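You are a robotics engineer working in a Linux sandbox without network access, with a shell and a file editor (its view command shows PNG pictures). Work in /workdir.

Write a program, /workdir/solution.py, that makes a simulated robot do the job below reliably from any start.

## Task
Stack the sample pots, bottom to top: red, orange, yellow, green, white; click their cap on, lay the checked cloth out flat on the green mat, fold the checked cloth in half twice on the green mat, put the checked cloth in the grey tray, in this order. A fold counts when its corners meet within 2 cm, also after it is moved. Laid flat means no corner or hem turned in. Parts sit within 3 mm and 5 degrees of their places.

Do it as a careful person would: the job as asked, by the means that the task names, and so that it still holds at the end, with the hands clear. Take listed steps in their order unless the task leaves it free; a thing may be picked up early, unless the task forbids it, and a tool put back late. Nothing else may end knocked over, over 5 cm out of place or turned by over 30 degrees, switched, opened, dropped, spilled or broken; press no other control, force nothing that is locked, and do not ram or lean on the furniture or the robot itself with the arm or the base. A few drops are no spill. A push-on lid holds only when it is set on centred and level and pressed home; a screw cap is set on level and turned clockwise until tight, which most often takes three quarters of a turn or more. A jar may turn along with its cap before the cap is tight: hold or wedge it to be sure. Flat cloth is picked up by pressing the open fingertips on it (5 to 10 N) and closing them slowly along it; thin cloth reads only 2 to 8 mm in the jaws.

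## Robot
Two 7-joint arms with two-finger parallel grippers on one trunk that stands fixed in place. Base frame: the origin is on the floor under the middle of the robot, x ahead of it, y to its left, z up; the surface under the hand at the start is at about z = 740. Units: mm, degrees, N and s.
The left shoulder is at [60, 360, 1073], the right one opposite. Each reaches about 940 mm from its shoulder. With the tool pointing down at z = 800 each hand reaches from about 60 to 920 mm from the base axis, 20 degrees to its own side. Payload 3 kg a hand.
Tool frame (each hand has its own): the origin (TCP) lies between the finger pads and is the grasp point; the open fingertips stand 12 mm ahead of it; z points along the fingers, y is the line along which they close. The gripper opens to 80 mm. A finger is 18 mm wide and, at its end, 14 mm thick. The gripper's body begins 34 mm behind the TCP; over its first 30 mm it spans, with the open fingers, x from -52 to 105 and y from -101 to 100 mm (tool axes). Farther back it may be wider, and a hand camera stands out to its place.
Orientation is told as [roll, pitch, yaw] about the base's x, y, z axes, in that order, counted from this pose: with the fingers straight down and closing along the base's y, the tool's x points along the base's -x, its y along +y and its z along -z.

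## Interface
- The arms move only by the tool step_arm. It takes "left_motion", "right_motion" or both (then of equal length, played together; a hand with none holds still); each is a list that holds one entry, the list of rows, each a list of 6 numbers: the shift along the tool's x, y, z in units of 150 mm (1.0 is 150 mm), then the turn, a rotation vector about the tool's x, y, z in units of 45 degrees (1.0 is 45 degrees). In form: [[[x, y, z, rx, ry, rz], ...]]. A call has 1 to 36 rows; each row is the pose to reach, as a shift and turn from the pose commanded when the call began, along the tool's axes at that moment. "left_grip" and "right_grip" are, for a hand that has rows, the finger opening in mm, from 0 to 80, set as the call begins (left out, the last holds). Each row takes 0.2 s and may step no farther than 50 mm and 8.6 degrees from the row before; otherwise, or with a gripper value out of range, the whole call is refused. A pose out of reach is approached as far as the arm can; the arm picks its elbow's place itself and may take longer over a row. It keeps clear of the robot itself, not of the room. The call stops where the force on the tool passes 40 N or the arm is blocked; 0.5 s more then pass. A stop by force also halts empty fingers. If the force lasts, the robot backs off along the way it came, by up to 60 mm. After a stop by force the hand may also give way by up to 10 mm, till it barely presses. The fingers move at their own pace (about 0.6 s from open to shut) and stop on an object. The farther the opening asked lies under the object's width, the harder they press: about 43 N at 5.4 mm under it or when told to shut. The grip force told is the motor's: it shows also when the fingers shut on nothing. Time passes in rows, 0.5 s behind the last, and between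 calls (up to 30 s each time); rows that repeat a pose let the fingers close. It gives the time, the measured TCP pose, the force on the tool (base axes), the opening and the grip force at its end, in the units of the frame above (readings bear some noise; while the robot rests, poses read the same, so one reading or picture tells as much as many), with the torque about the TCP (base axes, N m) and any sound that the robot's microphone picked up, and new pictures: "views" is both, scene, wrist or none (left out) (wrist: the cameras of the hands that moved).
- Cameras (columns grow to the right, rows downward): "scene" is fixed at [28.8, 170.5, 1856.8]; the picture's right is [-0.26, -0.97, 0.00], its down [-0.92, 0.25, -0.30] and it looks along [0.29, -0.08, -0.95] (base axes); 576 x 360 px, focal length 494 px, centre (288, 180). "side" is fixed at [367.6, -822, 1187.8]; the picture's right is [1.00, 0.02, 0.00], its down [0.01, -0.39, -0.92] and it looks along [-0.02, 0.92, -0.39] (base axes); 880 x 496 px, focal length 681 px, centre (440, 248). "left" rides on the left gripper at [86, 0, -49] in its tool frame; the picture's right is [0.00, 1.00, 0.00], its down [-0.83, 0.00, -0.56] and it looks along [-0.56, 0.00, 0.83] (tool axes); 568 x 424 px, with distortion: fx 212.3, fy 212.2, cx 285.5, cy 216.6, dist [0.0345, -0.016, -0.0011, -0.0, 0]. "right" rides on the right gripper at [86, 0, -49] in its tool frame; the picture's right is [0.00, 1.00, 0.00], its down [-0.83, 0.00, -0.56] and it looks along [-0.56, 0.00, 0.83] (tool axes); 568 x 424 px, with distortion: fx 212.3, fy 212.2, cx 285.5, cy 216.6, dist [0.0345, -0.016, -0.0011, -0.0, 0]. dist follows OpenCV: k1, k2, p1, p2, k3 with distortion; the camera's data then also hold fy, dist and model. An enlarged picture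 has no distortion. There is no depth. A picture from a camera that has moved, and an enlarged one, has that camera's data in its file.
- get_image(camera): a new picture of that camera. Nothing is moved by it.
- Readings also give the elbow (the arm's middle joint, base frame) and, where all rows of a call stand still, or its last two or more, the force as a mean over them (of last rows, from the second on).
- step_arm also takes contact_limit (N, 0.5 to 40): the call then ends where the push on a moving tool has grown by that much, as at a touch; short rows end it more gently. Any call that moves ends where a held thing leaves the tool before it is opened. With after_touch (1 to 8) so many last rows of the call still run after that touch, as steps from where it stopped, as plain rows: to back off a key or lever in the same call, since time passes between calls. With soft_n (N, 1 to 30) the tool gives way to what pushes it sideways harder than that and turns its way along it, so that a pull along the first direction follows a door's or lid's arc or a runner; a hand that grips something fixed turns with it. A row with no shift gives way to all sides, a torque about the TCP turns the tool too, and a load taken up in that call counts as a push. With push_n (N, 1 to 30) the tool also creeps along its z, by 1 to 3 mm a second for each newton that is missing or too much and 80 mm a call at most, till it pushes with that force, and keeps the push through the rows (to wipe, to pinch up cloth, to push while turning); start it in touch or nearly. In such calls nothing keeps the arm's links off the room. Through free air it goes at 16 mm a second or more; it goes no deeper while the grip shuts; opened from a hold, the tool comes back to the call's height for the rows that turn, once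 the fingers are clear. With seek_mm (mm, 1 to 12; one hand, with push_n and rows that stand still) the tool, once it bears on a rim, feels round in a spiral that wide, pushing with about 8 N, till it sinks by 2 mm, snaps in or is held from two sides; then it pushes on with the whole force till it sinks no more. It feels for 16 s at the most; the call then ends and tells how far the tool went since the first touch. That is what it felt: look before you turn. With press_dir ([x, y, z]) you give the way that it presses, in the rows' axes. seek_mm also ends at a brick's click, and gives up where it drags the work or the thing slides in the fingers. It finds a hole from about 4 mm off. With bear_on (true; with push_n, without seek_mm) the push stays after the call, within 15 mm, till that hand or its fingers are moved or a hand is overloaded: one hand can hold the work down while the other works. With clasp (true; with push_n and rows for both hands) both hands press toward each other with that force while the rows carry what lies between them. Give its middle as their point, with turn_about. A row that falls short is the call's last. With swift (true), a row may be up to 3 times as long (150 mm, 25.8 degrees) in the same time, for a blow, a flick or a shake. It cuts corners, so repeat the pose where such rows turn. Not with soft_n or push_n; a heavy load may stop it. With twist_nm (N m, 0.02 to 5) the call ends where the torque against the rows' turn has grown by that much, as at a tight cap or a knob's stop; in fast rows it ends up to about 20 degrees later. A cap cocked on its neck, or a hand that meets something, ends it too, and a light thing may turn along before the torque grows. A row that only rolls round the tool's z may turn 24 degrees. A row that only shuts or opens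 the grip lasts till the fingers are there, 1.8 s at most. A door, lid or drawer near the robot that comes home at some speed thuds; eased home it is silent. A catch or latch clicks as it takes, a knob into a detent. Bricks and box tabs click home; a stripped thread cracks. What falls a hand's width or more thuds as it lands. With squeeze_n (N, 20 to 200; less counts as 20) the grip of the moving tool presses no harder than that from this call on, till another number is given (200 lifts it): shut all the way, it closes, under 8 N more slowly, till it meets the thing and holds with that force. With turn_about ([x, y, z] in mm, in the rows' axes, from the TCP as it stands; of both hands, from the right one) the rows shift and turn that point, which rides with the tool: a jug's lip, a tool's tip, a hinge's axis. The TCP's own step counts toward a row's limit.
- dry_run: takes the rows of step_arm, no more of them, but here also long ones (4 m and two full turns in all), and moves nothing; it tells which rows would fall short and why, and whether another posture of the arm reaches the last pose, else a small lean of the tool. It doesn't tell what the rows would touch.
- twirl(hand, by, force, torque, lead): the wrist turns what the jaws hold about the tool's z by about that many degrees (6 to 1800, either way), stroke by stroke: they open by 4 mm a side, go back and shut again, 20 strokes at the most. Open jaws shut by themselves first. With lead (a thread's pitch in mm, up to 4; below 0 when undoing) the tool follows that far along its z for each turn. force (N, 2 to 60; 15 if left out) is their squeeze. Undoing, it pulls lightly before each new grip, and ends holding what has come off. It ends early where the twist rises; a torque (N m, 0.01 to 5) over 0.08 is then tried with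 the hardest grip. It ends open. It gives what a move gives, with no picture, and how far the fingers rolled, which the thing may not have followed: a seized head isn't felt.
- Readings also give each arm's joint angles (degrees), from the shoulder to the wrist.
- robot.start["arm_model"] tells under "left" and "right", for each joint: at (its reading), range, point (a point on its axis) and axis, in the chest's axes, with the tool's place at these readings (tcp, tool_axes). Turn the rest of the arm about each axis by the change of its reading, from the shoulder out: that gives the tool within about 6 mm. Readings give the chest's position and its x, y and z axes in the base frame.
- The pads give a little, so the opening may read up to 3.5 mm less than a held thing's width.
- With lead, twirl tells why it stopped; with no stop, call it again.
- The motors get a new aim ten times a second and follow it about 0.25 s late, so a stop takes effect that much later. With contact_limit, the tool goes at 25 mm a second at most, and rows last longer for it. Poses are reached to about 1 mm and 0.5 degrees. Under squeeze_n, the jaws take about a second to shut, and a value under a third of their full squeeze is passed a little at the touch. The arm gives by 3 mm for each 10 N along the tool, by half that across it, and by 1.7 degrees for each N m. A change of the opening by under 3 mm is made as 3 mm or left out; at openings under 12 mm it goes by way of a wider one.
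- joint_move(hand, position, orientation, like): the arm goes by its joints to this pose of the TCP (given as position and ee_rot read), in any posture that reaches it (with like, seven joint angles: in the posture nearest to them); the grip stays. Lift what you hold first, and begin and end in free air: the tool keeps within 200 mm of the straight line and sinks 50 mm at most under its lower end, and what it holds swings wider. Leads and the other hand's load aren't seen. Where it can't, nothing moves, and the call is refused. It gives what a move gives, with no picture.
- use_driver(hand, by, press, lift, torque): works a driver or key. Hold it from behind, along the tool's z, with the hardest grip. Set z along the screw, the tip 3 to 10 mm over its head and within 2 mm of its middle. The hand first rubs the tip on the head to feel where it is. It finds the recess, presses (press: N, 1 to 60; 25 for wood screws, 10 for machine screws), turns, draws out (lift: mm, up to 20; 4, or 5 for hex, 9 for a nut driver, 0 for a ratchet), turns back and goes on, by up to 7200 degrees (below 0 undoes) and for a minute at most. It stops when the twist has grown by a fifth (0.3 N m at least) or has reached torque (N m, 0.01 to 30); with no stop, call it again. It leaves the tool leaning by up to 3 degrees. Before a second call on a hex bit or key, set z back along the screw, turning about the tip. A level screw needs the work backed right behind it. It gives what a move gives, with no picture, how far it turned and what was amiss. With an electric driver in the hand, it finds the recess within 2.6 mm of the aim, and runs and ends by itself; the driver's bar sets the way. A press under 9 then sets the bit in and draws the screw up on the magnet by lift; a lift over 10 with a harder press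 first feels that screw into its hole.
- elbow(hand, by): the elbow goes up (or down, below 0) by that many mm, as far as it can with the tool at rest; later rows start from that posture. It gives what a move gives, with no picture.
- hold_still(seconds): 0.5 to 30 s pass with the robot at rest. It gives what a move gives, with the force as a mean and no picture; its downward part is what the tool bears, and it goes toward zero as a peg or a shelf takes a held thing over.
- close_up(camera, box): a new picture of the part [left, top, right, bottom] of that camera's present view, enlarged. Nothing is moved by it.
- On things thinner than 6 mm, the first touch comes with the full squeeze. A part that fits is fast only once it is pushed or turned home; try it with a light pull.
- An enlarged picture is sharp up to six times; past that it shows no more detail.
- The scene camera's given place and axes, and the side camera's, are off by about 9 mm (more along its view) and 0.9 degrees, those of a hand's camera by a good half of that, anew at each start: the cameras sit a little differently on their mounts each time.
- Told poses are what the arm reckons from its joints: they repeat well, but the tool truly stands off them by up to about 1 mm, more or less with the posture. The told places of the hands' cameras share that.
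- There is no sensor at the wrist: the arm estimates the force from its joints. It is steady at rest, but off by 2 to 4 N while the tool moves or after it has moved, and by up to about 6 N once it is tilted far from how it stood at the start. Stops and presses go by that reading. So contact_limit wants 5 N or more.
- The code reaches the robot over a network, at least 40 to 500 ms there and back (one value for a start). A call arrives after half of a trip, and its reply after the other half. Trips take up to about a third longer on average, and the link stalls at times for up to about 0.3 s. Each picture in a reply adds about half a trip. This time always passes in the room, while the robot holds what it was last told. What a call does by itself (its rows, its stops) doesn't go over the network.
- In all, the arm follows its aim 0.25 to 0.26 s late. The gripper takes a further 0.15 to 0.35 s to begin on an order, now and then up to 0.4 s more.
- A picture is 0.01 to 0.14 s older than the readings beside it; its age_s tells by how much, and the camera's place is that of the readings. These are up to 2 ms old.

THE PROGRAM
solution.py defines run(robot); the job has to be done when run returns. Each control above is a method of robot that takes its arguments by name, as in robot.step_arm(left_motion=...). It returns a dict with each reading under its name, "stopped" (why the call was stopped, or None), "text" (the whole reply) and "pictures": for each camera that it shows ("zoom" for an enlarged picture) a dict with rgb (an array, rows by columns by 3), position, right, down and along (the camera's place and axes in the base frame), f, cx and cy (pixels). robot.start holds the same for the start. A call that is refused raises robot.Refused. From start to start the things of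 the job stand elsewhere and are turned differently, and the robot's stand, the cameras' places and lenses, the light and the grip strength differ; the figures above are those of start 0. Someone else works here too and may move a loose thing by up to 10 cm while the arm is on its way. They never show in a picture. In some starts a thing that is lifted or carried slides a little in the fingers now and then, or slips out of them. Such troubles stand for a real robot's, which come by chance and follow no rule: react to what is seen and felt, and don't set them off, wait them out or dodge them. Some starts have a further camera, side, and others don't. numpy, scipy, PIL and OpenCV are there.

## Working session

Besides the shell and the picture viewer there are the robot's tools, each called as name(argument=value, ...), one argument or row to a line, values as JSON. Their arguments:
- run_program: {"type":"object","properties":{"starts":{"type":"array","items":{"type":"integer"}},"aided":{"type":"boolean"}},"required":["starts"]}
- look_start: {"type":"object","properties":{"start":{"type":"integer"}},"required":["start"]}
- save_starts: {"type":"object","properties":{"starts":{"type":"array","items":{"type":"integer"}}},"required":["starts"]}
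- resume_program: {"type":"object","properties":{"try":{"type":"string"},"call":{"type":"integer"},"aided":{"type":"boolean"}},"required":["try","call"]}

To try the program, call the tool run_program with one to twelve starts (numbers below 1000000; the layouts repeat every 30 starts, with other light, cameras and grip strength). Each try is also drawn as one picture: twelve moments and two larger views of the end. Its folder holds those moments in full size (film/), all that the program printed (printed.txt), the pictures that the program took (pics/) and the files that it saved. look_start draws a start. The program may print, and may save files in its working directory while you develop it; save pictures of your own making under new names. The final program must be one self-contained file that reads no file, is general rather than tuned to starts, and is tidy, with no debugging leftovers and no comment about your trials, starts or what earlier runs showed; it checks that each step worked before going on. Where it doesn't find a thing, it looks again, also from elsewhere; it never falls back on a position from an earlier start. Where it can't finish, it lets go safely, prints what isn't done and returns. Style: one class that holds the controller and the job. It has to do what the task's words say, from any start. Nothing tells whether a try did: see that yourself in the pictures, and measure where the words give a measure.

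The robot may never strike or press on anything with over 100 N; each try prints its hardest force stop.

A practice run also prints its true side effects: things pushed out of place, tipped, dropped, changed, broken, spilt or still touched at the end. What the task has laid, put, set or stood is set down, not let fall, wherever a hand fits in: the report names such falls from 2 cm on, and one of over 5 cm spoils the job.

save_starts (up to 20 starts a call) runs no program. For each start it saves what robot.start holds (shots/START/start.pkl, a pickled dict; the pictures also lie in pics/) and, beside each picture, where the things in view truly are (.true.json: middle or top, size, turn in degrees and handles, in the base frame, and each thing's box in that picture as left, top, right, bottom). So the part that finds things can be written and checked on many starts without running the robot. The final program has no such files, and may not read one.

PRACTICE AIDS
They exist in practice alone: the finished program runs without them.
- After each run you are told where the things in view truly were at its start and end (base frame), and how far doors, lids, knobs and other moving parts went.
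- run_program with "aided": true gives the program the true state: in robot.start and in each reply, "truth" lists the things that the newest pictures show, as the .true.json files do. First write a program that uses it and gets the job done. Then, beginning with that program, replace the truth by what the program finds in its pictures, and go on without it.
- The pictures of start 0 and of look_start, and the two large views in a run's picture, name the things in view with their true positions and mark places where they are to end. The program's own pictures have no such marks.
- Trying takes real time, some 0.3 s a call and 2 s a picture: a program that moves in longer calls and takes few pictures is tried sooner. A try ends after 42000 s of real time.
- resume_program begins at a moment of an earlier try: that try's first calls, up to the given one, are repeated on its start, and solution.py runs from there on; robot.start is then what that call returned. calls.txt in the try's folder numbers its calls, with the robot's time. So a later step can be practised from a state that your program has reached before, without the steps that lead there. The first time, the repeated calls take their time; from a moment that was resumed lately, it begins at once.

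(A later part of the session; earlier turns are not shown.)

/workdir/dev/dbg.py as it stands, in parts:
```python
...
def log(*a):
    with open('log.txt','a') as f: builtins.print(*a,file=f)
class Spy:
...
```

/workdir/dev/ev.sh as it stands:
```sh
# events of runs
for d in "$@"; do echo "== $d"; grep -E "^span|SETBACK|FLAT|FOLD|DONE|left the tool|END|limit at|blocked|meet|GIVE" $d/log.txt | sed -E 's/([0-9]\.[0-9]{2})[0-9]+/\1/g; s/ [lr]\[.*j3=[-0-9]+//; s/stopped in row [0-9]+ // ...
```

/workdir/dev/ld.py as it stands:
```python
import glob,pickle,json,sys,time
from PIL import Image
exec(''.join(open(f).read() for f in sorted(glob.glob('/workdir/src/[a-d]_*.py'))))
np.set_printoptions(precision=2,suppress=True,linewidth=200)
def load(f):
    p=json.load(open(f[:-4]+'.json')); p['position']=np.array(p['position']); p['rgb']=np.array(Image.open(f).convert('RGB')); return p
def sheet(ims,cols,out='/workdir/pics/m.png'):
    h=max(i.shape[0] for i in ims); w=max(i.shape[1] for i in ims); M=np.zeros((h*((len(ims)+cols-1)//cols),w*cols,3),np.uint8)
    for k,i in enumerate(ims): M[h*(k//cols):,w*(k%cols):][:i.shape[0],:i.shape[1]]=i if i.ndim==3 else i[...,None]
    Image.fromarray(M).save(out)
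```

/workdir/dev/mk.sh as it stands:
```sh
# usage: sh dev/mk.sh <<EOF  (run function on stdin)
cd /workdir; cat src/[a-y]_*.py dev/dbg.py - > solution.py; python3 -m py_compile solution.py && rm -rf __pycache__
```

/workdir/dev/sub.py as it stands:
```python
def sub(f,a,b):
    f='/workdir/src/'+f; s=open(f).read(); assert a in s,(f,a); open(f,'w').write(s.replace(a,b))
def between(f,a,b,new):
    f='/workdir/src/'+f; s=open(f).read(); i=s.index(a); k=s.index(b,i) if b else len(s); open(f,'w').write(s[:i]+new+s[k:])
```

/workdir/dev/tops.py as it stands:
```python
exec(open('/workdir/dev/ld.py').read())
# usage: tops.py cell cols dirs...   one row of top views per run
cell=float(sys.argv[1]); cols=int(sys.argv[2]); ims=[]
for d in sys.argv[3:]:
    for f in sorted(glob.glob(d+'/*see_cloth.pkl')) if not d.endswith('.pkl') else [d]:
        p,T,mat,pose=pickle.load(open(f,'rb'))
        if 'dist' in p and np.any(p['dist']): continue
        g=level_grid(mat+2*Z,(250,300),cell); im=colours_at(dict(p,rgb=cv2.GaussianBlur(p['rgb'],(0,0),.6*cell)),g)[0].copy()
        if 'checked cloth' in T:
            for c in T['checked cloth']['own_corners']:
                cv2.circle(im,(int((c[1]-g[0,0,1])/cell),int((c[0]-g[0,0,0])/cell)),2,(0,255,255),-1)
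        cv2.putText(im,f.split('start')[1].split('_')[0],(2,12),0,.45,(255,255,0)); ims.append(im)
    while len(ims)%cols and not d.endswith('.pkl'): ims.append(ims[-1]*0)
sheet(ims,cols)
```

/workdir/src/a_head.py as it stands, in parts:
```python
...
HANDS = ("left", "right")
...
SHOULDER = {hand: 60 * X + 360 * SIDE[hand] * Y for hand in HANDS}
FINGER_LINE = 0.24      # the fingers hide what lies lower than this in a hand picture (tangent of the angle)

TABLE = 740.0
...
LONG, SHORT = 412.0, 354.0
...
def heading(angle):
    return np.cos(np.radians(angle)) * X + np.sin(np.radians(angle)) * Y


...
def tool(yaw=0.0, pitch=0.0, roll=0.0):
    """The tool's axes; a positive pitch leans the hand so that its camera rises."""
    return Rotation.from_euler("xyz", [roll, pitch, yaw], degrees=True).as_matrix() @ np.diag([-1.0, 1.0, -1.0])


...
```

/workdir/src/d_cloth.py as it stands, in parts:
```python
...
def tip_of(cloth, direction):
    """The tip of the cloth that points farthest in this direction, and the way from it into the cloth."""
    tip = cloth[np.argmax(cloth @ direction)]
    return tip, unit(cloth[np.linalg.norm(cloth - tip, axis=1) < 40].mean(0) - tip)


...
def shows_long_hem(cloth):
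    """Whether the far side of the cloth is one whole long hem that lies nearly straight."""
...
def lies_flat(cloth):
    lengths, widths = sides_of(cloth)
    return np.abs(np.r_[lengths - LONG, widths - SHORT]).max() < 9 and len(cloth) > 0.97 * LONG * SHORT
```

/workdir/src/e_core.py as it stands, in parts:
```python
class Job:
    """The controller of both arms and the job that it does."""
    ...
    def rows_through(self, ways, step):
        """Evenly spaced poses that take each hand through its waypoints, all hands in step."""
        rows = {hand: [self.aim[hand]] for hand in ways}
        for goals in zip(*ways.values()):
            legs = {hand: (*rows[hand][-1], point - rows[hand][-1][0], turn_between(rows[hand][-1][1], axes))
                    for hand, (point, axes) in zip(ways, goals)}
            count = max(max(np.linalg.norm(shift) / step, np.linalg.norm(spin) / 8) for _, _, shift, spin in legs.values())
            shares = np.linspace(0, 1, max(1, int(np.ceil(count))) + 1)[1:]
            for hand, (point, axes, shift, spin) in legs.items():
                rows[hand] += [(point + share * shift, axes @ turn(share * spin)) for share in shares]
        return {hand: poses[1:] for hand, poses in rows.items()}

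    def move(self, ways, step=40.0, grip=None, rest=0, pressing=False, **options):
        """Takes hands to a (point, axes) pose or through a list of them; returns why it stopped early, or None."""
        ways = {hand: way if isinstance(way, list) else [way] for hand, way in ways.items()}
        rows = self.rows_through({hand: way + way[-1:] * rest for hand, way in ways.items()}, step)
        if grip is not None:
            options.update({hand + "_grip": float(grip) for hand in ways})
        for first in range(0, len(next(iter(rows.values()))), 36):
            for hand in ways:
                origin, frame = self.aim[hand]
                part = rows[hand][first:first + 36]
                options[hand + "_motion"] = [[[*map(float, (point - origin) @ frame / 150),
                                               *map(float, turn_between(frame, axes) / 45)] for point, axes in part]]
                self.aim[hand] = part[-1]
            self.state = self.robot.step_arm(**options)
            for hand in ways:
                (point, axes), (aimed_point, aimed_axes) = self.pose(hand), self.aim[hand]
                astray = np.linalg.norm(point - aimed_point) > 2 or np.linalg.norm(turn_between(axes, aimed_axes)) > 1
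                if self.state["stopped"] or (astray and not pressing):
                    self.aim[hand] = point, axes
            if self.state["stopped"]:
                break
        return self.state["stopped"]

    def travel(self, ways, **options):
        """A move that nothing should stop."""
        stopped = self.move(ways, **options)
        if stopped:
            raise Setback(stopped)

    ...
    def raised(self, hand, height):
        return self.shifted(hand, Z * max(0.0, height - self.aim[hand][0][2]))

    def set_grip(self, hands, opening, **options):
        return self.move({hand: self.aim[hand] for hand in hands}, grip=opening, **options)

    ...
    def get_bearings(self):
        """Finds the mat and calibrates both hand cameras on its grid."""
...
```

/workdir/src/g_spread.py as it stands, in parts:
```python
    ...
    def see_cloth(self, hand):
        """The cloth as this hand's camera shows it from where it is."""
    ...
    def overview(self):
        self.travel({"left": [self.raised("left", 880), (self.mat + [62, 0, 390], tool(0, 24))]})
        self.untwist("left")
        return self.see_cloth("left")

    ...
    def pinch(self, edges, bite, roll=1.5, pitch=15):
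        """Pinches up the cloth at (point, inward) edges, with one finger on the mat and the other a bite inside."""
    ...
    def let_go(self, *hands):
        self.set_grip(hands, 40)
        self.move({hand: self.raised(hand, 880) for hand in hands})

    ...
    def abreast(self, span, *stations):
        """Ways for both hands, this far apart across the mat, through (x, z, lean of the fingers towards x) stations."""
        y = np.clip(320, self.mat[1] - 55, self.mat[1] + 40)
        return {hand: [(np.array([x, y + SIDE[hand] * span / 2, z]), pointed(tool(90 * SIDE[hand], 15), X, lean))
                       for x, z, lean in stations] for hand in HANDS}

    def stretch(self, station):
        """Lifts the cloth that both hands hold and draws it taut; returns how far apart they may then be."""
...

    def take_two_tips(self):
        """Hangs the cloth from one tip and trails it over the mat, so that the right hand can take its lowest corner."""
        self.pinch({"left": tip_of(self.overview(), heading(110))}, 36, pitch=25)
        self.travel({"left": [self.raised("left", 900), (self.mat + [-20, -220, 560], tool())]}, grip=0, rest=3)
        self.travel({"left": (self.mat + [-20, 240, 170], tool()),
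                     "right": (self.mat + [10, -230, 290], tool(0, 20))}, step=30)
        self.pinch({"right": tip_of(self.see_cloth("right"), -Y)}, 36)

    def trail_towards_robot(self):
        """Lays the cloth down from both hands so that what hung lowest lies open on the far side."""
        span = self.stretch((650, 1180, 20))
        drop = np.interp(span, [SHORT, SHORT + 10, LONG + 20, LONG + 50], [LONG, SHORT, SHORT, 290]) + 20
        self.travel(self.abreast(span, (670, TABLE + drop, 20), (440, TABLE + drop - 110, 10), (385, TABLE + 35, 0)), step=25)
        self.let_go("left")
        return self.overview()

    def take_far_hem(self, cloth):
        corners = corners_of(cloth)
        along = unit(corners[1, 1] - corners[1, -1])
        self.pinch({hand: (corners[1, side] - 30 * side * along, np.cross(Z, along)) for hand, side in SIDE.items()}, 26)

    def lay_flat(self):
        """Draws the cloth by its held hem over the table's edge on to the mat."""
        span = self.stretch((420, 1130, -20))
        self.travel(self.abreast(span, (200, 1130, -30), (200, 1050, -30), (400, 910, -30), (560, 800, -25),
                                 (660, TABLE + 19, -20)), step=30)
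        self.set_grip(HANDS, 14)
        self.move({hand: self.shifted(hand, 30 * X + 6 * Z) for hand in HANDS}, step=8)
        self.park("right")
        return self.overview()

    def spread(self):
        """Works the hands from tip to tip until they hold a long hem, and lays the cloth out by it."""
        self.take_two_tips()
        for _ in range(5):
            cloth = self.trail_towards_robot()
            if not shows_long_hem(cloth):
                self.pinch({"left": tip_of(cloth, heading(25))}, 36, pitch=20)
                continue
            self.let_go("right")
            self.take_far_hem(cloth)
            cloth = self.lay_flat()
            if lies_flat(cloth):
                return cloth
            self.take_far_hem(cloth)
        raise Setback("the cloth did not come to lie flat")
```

View /workdir/pics/m.png

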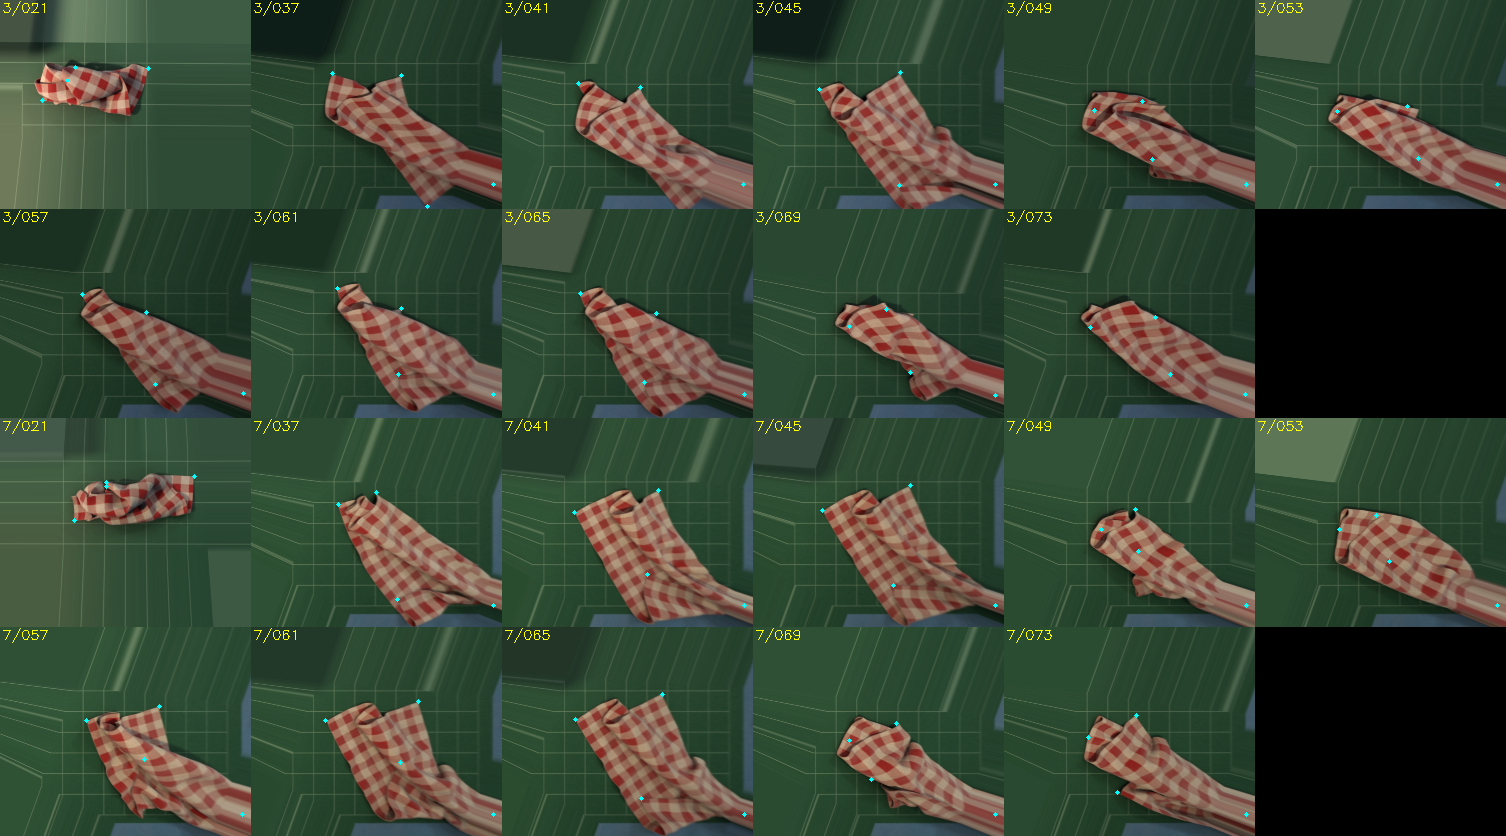

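```bash
cd /workdir && cat dev/r_spread.py && python3 - <<'EOF'
exec(open('dev/sub.py').read())
sub('e_core.py','''            count = max(max(np.linalg.norm(shift) / step, np.linalg.norm(spin) / 8) for _, _, shift, spin in legs.values())
''','''            count = max(max(np.linalg.norm(shift) / step, np.linalg.norm(spin) / (24 if step == SWIFT else 8))
                        for _, _, shift, spin in legs.values())
''')
sub('e_core.py','self.state = self.robot.step_arm(**options)','self.state = self.robot.step_arm(swift=step == SWIFT, **options)')
sub('a_head.py','''FINGER_LINE =''','''SWIFT = 148.0           # the length of a row in a fling
FINGER_LINE =''')
between('g_spread.py','    def take_two_tips','    def take_far_hem','''    def take_two_tips(self):
        """Casts the cloth over the mat from one tip, so that the right hand can take the corner that flies farthest."""
        self.pinch({"left": tip_of(self.overview(), heading(110))}, 30, pitch=25)
        way = heading(60)
        start, *swing = [(self.mat + [-90, -220, height] + far * way, tool())
                         for far, height in ((350, 555), (250, 550), (150, 550), (50, 550), (150, 500), (570, 60))]
        self.travel({"left": [self.raised("left", 900), start]}, grip=0, rest=4)
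        self.travel({"left": swing}, step=SWIFT, rest=1)
        self.travel({"right": (self.mat + [10, -230, 290], tool(0, 20))})
        self.pinch({"right": tip_of(self.see_cloth("right"), -way)}, 30)

    def fling(self):
        """Flings the cloth away from both hands, so that what hung lowest lies open on the far side."""
        span = self.stretch((380, 1180, 0))
        top = TABLE + np.interp(span, [SHORT - 10, SHORT + 10, LONG + 10, LONG + 50], [LONG, SHORT, SHORT, 290]) + 45
        self.travel(self.abreast(span, (370, top, 0)), rest=3)
        self.travel(self.abreast(span, (460, top, 5), (550, top, 10), (640, top, 15), (540, top - 50, 10), (340, TABLE + 35, 0)),
                    step=SWIFT, rest=1)
        self.let_go("left")
        return self.overview()

''')
between('g_spread.py','    def lay_flat','        self.set_grip(HANDS, 14)','''    def lay_flat(self):
        """Flings the cloth towards the robot and lays its held hem down on the far side of the mat."""
        span = self.stretch((600, 1140, 0))
        self.travel(self.abreast(span, (610, 1140, 0)), rest=3)
        self.travel(self.abreast(span, (520, 1140, -7), (430, 1140, -14), (340, 1140, -20), (440, 1090, -15),
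                                 (640, TABLE + 40, -5)), step=SWIFT, rest=1)
        self.travel(self.abreast(span, (660, TABLE + 19, -5)), step=10)
''')
sub('g_spread.py','heading(25))}, 36, pitch=20)','heading(25))}, 30, pitch=20)')
EOF
sh dev/mk.sh <<'EOF'
def run(robot):
    j=Job(Spy(robot)); j.get_bearings()
    try:
        j.take_two_tips()
        cloth=j.fling()
        j.pinch({"left": tip_of(cloth, heading(25))}, 30, pitch=20)
        cloth=j.fling()
        log('FLAT hem',shows_long_hem(cloth))
        if shows_long_hem(cloth):
            j.let_go("right"); j.take_far_hem(cloth); cloth=j.lay_flat(); log('FLAT',lies_flat(cloth))
    except Setback as e: log('SETBACK',e)
EOF
```

```text
def run(robot):
    j=Job(Spy(robot)); j.get_bearings()
    for k in range(2):
        try: j.spread(); log('FLAT'); break
        except Setback as e: log('SETBACK',e); j.put_down()
```

run_program(
  starts=[0,1,3,7,8,13],
  aided=true,
)

```text
start 0: the program ran to its end; ended at 147 s after 77 calls; force stops 1, the hardest at 50 N; side effects: checked cloth is still touched; picture: runs/031_start0/film.png
truly, at the start (base frame, mm): red sample pot middle [400.0, -55.0, 760.0], turned -60.0 degrees; orange sample pot middle [297.0, -209.0, 760.0], turned -106.0 degrees; yellow sample pot middle [383.0, -254.0, 760.0], turned -173.0 degrees; green sample pot middle [391.0, -165.0, 760.0], turned -12.0 degrees; white sample pot middle [306.0, -25.0, 760.0], turned -89.0 degrees; black pot cap middle [299.0, -120.0, 748.0], turned -164.0 degrees; checked cloth middle [446.0, 252.0, 763.0], its own corners [[419.0, 197.0, 741.0], [489.0, 141.0, 741.0], [401.0, 228.0, 800.0], [364.0, 399.0, 741.0]], 19% lying open; green mat top [498.0, 295.0, 740.0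], turned -90.0 degrees; grey tray top [573.0, -145.0, 744.0], turned -90.0 degrees; grey tray middle [573.0, -145.0, 755.0], turned -90.0 degrees
truly, at the end (base frame, mm): red sample pot middle [400.0, -55.0, 760.0], turned -60.0 degrees; orange sample pot middle [297.0, -209.0, 760.0], turned -106.0 degrees; yellow sample pot middle [383.0, -254.0, 760.0], turned -173.0 degrees; green sample pot middle [391.0, -165.0, 760.0], turned -12.0 degrees; white sample pot middle [306.0, -25.0, 760.0], turned -89.0 degrees; black pot cap middle [299.0, -120.0, 748.0], turned -164.0 degrees; checked cloth middle [401.0, 299.0, 748.0], its own corners [[398.0, 139.0, 741.0], [340.0, 144.0, 781.0], [311.0, 452.0, 746.0], [531.0, 435.0, 751.0]], 50% lying open; green mat top [498.0, 295.0, 740.0], turned -90.0 degrees; grey tray top [573.0, -145.0, 744.0], turned -90.0 degrees; grey tray middle [573.0, -145.0, 755.0], turned -90.0 degrees

start 1: the program ran to its end; ended at 189 s after 89 calls; force stops 0; side effects: checked cloth is still touched; picture: runs/031_start1/film.png
truly, at the start (base frame, mm): red sample pot middle [408.0, -1.0, 760.0], turned -73.0 degrees; orange sample pot middle [286.0, -239.0, 760.0], turned -174.0 degrees; yellow sample pot middle [363.0, -256.0, 760.0], turned 92.0 degrees; green sample pot middle [403.0, -148.0, 760.0], turned -98.0 degrees; white sample pot middle [304.0, -26.0, 760.0], turned -91.0 degrees; black pot cap middle [321.0, -100.0, 748.0], turned -170.0 degrees; checked cloth middle [503.0, 198.0, 765.0], its own corners [[478.0, 144.0, 742.0], [548.0, 99.0, 743.0], [448.0, 193.0, 741.0], [447.0, 354.0, 741.0]], 17% lying open; green mat top [498.0, 295.0, 740.0], turned -90.0 degrees; grey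 tray top [573.0, -145.0, 744.0], turned -90.0 degrees; grey tray middle [573.0, -145.0, 755.0], turned -90.0 degrees
truly, at the end (base frame, mm): red sample pot middle [408.0, -1.0, 760.0], turned -73.0 degrees; orange sample pot middle [286.0, -239.0, 760.0], turned -174.0 degrees; yellow sample pot middle [363.0, -256.0, 760.0], turned 92.0 degrees; green sample pot middle [403.0, -148.0, 760.0], turned -98.0 degrees; white sample pot middle [304.0, -26.0, 760.0], turned -91.0 degrees; black pot cap middle [321.0, -100.0, 748.0], turned -170.0 degrees; checked cloth middle [407.0, 305.0, 749.0], its own corners [[396.0, 107.0, 741.0], [339.0, 136.0, 758.0], [311.0, 476.0, 741.0], [581.0, 439.0, 750.0]], 47% lying open; green mat top [498.0, 295.0, 740.0], turned -90.0 degrees; grey tray top [573.0, -145.0, 744.0], turned -90.0 degrees; grey tray middle [573.0, -145.0, 755.0], turned -90.0 degrees

start 3: the program ran to its end; ended at 226 s after 114 calls; force stops 0; side effects: none; picture: runs/031_start3/film.png
truly, at the start (base frame, mm): red sample pot middle [404.0, -155.0, 760.0], turned -146.0 degrees; orange sample pot middle [307.0, -307.0, 760.0], turned 158.0 degrees; yellow sample pot middle [388.0, -306.0, 760.0], turned -86.0 degrees; green sample pot middle [391.0, -233.0, 760.0], turned -90.0 degrees; white sample pot middle [314.0, -147.0, 760.0], turned 46.0 degrees; black pot cap middle [311.0, -230.0, 748.0], turned 179.0 degrees; checked cloth middle [459.0, 93.0, 766.0], its own corners [[442.0, 54.0, 741.0], [490.0, -5.0, 743.0], [411.0, 74.0, 766.0], [412.0, 249.0, 741.0]], 16% lying open; green mat top [498.0, 195.0, 740.0], turned -90.0 degrees; grey tray top [573.0, -245.0, 744.0], turned -90.0 degrees; grey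 tray middle [573.0, -245.0, 755.0], turned -90.0 degrees
truly, at the end (base frame, mm): red sample pot middle [404.0, -155.0, 760.0], turned -146.0 degrees; orange sample pot middle [307.0, -307.0, 760.0], turned 158.0 degrees; yellow sample pot middle [388.0, -306.0, 760.0], turned -86.0 degrees; green sample pot middle [391.0, -233.0, 760.0], turned -90.0 degrees; white sample pot middle [314.0, -147.0, 760.0], turned 46.0 degrees; black pot cap middle [311.0, -230.0, 748.0], turned 179.0 degrees; checked cloth middle [498.0, 216.0, 741.0], its own corners [[670.0, 7.0, 749.0], [331.0, 25.0, 748.0], [330.0, 429.0, 741.0], [673.0, 410.0, 741.0]], 99% lying open; green mat top [498.0, 195.0, 740.0], turned -90.0 degrees; grey tray top [573.0, -245.0, 744.0], turned -90.0 degrees; grey tray middle [573.0, -245.0, 755.0], turned -90.0 degrees

start 7: the program ran to its end; ended at 171 s after 77 calls; force stops 0; side effects: checked cloth is still touched; picture: runs/031_start7/film.png
truly, at the start (base frame, mm): red sample pot middle [394.0, 50.0, 760.0], turned 6.0 degrees; orange sample pot middle [303.0, -157.0, 760.0], turned -87.0 degrees; yellow sample pot middle [383.0, -128.0, 760.0], turned -92.0 degrees; green sample pot middle [397.0, -49.0, 760.0], turned 36.0 degrees; white sample pot middle [307.0, 37.0, 760.0], turned -125.0 degrees; black pot cap middle [302.0, -61.0, 748.0], turned 5.0 degrees; checked cloth middle [445.0, 388.0, 763.0], its own corners [[411.0, 348.0, 741.0], [492.0, 271.0, 744.0], [400.0, 348.0, 741.0], [386.0, 559.0, 743.0]], 19% lying open; grey tray top [573.0, -45.0, 744.0], turned -90.0 degrees; grey tray middle [573.0, -45.0, 755.0], turned -90.0 degrees
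truly, at the end (base frame, mm): red sample pot middle [394.0, 49.0, 760.0], turned 6.0 degrees; orange sample pot middle [303.0, -157.0, 760.0], turned -87.0 degrees; yellow sample pot middle [383.0, -128.0, 760.0], turned -92.0 degrees; green sample pot middle [397.0, -49.0, 760.0], turned 36.0 degrees; white sample pot middle [285.0, 20.0, 760.0], turned -128.0 degrees; black pot cap middle [302.0, -61.0, 748.0], turned 5.0 degrees; checked cloth middle [468.0, 342.0, 744.0], its own corners [[595.0, 144.0, 741.0], [338.0, 150.0, 760.0], [326.0, 517.0, 775.0], [633.0, 544.0, 749.0]], 81% lying open; green mat top [498.0, 395.0, 740.0], turned -90.0 degrees; grey tray top [573.0, -45.0, 744.0], turned -90.0 degrees; grey tray middle [573.0, -45.0, 755.0], turned -90.0 degrees

start 8: the program ran to its end; ended at 144 s after 77 calls; force stops 0; side effects: checked cloth is still touched; picture: runs/031_start8/film.png
truly, at the start (base frame, mm): red sample pot middle [397.0, 17.0, 760.0], turned -23.0 degrees; orange sample pot middle [322.0, -185.0, 760.0], turned -80.0 degrees; yellow sample pot middle [404.0, -174.0, 760.0], turned 61.0 degrees; green sample pot middle [391.0, -77.0, 760.0], turned -114.0 degrees; white sample pot middle [302.0, 39.0, 760.0], turned -103.0 degrees; black pot cap middle [299.0, -55.0, 748.0], turned -153.0 degrees; checked cloth middle [486.0, 278.0, 764.0], its own corners [[459.0, 250.0, 741.0], [525.0, 181.0, 741.0], [432.0, 258.0, 772.0], [423.0, 429.0, 741.0]], 17% lying open; green mat top [498.0, 345.0, 740.0], turned -90.0 degrees; grey tray top [573.0, -95.0, 744.0], turned -90.0 degrees; grey tray middle [573.0, -95.0, 755.0], turned -90.0 degrees
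truly, at the end (base frame, mm): red sample pot middle [397.0, 17.0, 760.0], turned -23.0 degrees; orange sample pot middle [322.0, -185.0, 760.0], turned -80.0 degrees; yellow sample pot middle [404.0, -174.0, 760.0], turned 61.0 degrees; green sample pot middle [391.0, -77.0, 760.0], turned -114.0 degrees; white sample pot middle [299.0, 38.0, 760.0], turned -104.0 degrees; black pot cap middle [299.0, -55.0, 748.0], turned -153.0 degrees; checked cloth middle [490.0, 347.0, 742.0], its own corners [[269.0, 494.0, 743.0], [341.0, 151.0, 765.0], [709.0, 189.0, 743.0], [644.0, 504.0, 741.0]], 93% lying open; green mat top [498.0, 345.0, 740.0], turned -90.0 degrees; grey tray top [573.0, -95.0, 744.0], turned -90.0 degrees; grey tray middle [573.0, -95.0, 755.0], turned -90.0 degrees

start 13: the program ran to its end; ended at 159 s after 77 calls; force stops 0; side effects: checked cloth is still touched; picture: runs/031_start13/film.png
truly, at the start (base frame, mm): red sample pot middle [400.0, -21.0, 760.0], turned -39.0 degrees; orange sample pot middle [317.0, -235.0, 760.0], turned -104.0 degrees; yellow sample pot middle [407.0, -229.0, 760.0], turned -97.0 degrees; green sample pot middle [372.0, -146.0, 760.0], turned -90.0 degrees; white sample pot middle [297.0, -1.0, 760.0], turned -86.0 degrees; black pot cap middle [286.0, -140.0, 748.0], turned 157.0 degrees; checked cloth middle [414.0, 301.0, 761.0], its own corners [[395.0, 262.0, 741.0], [483.0, 210.0, 741.0], [353.0, 311.0, 741.0], [399.0, 489.0, 743.0]], 24% lying open; green mat top [498.0, 295.0, 740.0], turned -90.0 degrees; grey tray top [573.0, -145.0, 744.0], turned -90.0 degrees; grey tray middle [573.0, -145.0, 755.0], turned -90.0 degrees; yellow t-shirt middle [391.0, 745.0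, 770.0], its own corners (two of the hem, then the upper outer ends) [[314.0, 766.0, 742.0], [380.0, 716.0, 744.0], [379.0, 659.0, 741.0], [336.0, 834.0, 741.0]], the middle of its top edge [490.0, 720.0, 749.0], 17% lying open
truly, at the end (base frame, mm): red sample pot middle [400.0, -21.0, 760.0], turned -39.0 degrees; orange sample pot middle [317.0, -235.0, 760.0], turned -104.0 degrees; yellow sample pot middle [407.0, -229.0, 760.0], turned -97.0 degrees; green sample pot middle [372.0, -146.0, 760.0], turned -90.0 degrees; white sample pot middle [297.0, -1.0, 760.0], turned -86.0 degrees; black pot cap middle [286.0, -140.0, 748.0], turned 157.0 degrees; checked cloth middle [340.0, 237.0, 752.0], its own corners [[474.0, 218.0, 741.0], [341.0, 55.0, 765.0], [310.0, 302.0, 741.0], [357.0, 484.0, 747.0]], 33% lying open; green mat top [498.0, 295.0, 740.0], turned -90.0 degrees; grey tray top [573.0, -145.0, 744.0], turned -90.0 degrees; grey tray middle [573.0, -145.0, 755.0], turned -90.0 degrees
```

```bash
cd /workdir; sh dev/ev.sh $(dev/L); python3 dev/tops.py 2.2 5 $(dev/L)
```

```text
== runs/031_start0
#32 55.0 pinch<take_two_tips  (left hand): limit at 50 N ;span 497.30;span 330.50;FLAT hem False;
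== runs/031_start1
span 512.90;span 341.30;FLAT hem False;
== runs/031_start13
span 518.60;span 514.70;FLAT hem False;
== runs/031_start3
span 558.50;span 351.50;FLAT hem True;#90 172.4 pinch<take_far_hem (left hand): left the tool;span 384.32;FLAT False;
== runs/031_start7
span 550.90;span 366.20;FLAT hem False;
== runs/031_start8
span 554.00;span 329.20;FLAT hem False;
```

View /workdir/pics/m.png

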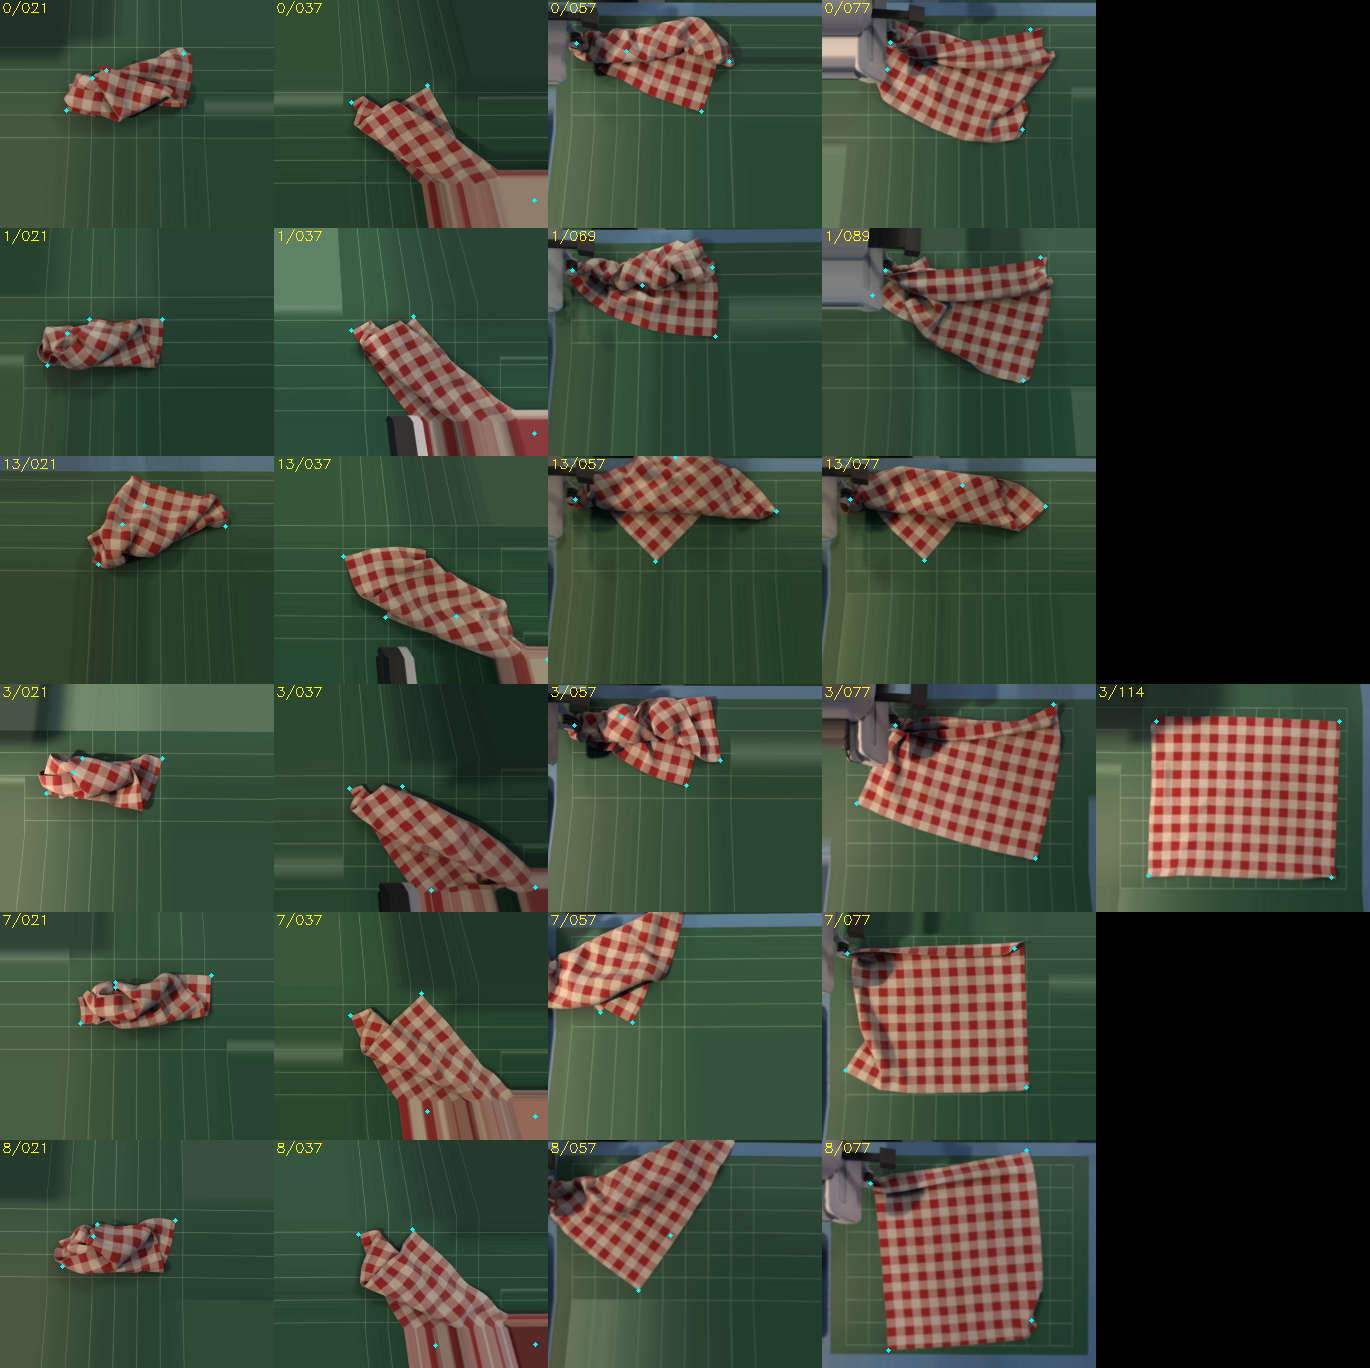

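```bash
cd /workdir && for s in 7 0 ; do echo == $s; grep -E "^#(4[5-9]|5[0-5]|6[7-9]|7[0-4]) |^cloth" runs/031_start$s/log.txt | sed -E 's/\.[0-9]([] ])/\1/g; s/ +/ /g' | cut -c1-220; done
```

```text
== 7
cloth 0.18953979485491745 [282 298] [87 59] [[411, 348, 741], [492, 271, 744], [400, 348, 741], [386, 559, 743]] 0.19
cloth 0.2730308266140091 [260 167] [270 178] [[426, 418, 741], [474, 262, 742], [685, 431, 742], [696, 669, 796]] 0.45
#45 92 pinch<take_two_tips r[473 274 755] [ 1 14 -22] F3 o22 g0 j3=-4 
#46 93 pinch<take_two_tips r[473 274 755] [ 1 15. -22] F4 o17 g0 j3=-4 
#47 95 pinch<take_two_tips r[473 274 755] [ 1 14 -22] F4 o11 g1 j3=-4 
#48 100 pinch<take_two_tips r[473 274 756] [ 1 15 -22] F3 o2 g6 j3=-4 
#49 105 stretch<fling l[ 378 553 1179] [ 0. 15 90] F0 o2 g9 j3=-7 r[ 382 124 1180] [ -0 14 -90] F-2 o2 g5 j3=-104 
#50 111 stretch<fling l[ 378 619 1179] [ 0. 15 90] F1 o2 g10 j3=-12 r[ 379 58 1179] [ 0 15 -89] F-2 o2 g6 j3=-117 stopped in row 25 (left hand): 
#51 114 fling<run l[ 369 614 1074] [-0 14 90. ] F1 o2 g10 j3=-12 r[ 369 62. 1075] [ 0 14 -89] F-2 o2 g5 j3=-108 
#52 116 fling<run l[338 615 773] [-0 14 90. ] F0 o2 g10 j3=-10 r[338 60 775] [ 0 14 -89] F-0 o2 g5 j3=-63 
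#53 118 let_go<fling l[340 616 775] [-0 14 90. ] F2 o40 g0 j3=-10 
#54 119 let_go<fling l[340 616 880] [ 0. 14 90. ] F2 o40 g0 j3=-17 
#55 123 overview<fling l[ 558 393 1130] [ 0 24. 0] F2 o40 g0 j3=4 
cloth 0.3919080138226098 [294 407] [293 95] [[466, 208, 741], [340, 55, 761], [490, 279, 741], [218, 382, 751]] 0.33
#67 142 pinch<run l[479 268 755] [ 1 19 107] F9 o12 g2 j3=18 
#68 148 pinch<run l[479 269. 755] [ 1 20 107] F10 o1 g16 j3=19 
#69 152 stretch<fling l[ 379 472 1179] [-0 14 89] F1 o1 g15 j3=-9 r[ 382 203 1180] [ 0 14 -90. ] F-1 o2 g6 j3=-96 
#70 157 stretch<fling l[ 379 526 1178] [-0 15 89] F1 o1 g15 j3=-13 r[ 381 150 1179] [ 0 14 -89] F-2 o2 g5 j3=-103 stopped in row 21 (right hand): 
#71 159 fling<run l[ 369 522. 1140] [ 0 14 90. ] F-1 o1 g15 j3=-13 r[ 369 154 1139] [ -0 15 -90] F-1 o2 g6 j3=-102 
#72 162 fling<run l[338 522 776. ] [ 0 14 90] F1 o1 g16 j3=-13 r[338. 155 774] [ -0 14 -90] F-3 o2 g5 j3=-60 
#73 164 let_go<fling l[338 522 775] [ 0 14 90] F1 o39 g0 j3=-13 
#74 165 let_go<fling l[338 522 880. ] [ 0 14 90] F-0 o39 g0 j3=-20 
cloth 0.8387362185288794 [404 395] [325 273] [[595, 144, 741], [338, 150, 760], [326, 517, 775], [633, 544, 749]] 0.81
== 0
cloth 0.20190883659700512 [261 258. ] [117 84] [[419, 197, 741], [489, 141, 741], [401, 228, 800], [364, 399, 741]] 0.19
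cloth 0.2164719433931216 [331 172] [241 54] [[433, 333, 741], [471, 164, 743], [771, 444, 741], [687, 568, 782]] 0.37
#45 78 pinch<take_two_tips r[470 177. 755] [ 1 14 -24] F6 o22 g0 j3=2 
#46 79 pinch<take_two_tips r[470 177. 756. ] [ 1 14 -24] F6 o18 g0 j3=2 
#47 81 pinch<take_two_tips r[470 176 756] [ 1 14 -24] F7 o12 g0 j3=2 
#48 83 pinch<take_two_tips r[470 177 756] [ 1 14 -24] F8 o3 g42 j3=2 
#49 88 stretch<fling l[ 379 533 1179. ] [ 0. 14 89] F1 o2 g43 j3=-9 r[ 379 104 1179. ] [ -0 15. -89] F-0 o2 g43 j3=-109 
#50 92 stretch<fling l[ 380 573 1179] [ 0. 15 90] F0 o2 g43 j3=-12 r[ 378 66 1179] [ 0. 15 -89] F-0 o2 g43 j3=-116 stopped in row 17 (left hand): 
#51 94 fling<run l[ 370 569 1076. ] [ 0. 15 90] F0 o2 g44 j3=-13 r[ 371. 70. 1075.] [ 0. 15 -90. ] F0 o2 g43 j3=-107 
#52 96 fling<run l[337 569 774] [-0 14 90] F1 o2 g43 j3=-11 r[340 69 775] [ 0. 15 -90. ] F0 o2 g43 j3=-63 
#53 98 let_go<fling l[339 571 775] [ 0 15. 90] F1 o40 g0 j3=-11 
#54 99 let_go<fling l[339 570 880. ] [ 0 14 90] F0 o40 g0 j3=-18 
#55 102 overview<fling l[ 557 293 1129] [ 0 23 0. ] F2 o40 g0 j3=4 
cloth 0.31429981898963305 [330 347] [166 64] [[359, 166, 741], [341, 58, 781], [492, 333, 741], [380, 394, 767]] 0.29
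#67 120 pinch<run l[481 329 755] [ -1 19 -65] F8 o12 g0 j3=2 
#68 125 pinch<run l[481. 329 755] [ -1 19 -65] F9 o3 g5 j3=2 
#69 132 stretch<fling l[ 380. 457 1179] [ 0 14 89] F1 o1 g43 j3=-10 r[ 381 181 1179] [ 0. 14 -90] F-0 o2 g43 j3=-98 
#70 135 stretch<fling l[ 379 490. 1179] [ 0 14 89] F1 o1 g43 j3=-13 r[ 380 149 1179] [ 0. 15. -90] F1 o2 g43 j3=-103 stopped in row 13 (right hand): 
#71 137 fling<run l[ 370 485 1197] [-0 15 90] F-0 o1 g43 j3=-12 r[ 370. 155. 1196] [ 0. 14 -90] F0 o2 g43 j3=-104 
#72 140 fling<run l[340 485 775] [-0 15 90. ] F2 o1 g43 j3=-14 r[339 153 775] [ 0 14 -90] F2 o2 g43 j3=-60 
#73 141 let_go<fling l[340 485 775] [-0 15 90] F1 o40 g0 j3=-14 
#74 143 let_go<fling l[341 485 880] [-0 15 90] F0 o40 g0 j3=-17 
cloth 0.529126213592233 [313 334] [240 191] [[398, 139, 741], [340, 144, 781], [311, 452, 746], [531, 435, 751]] 0.5
```

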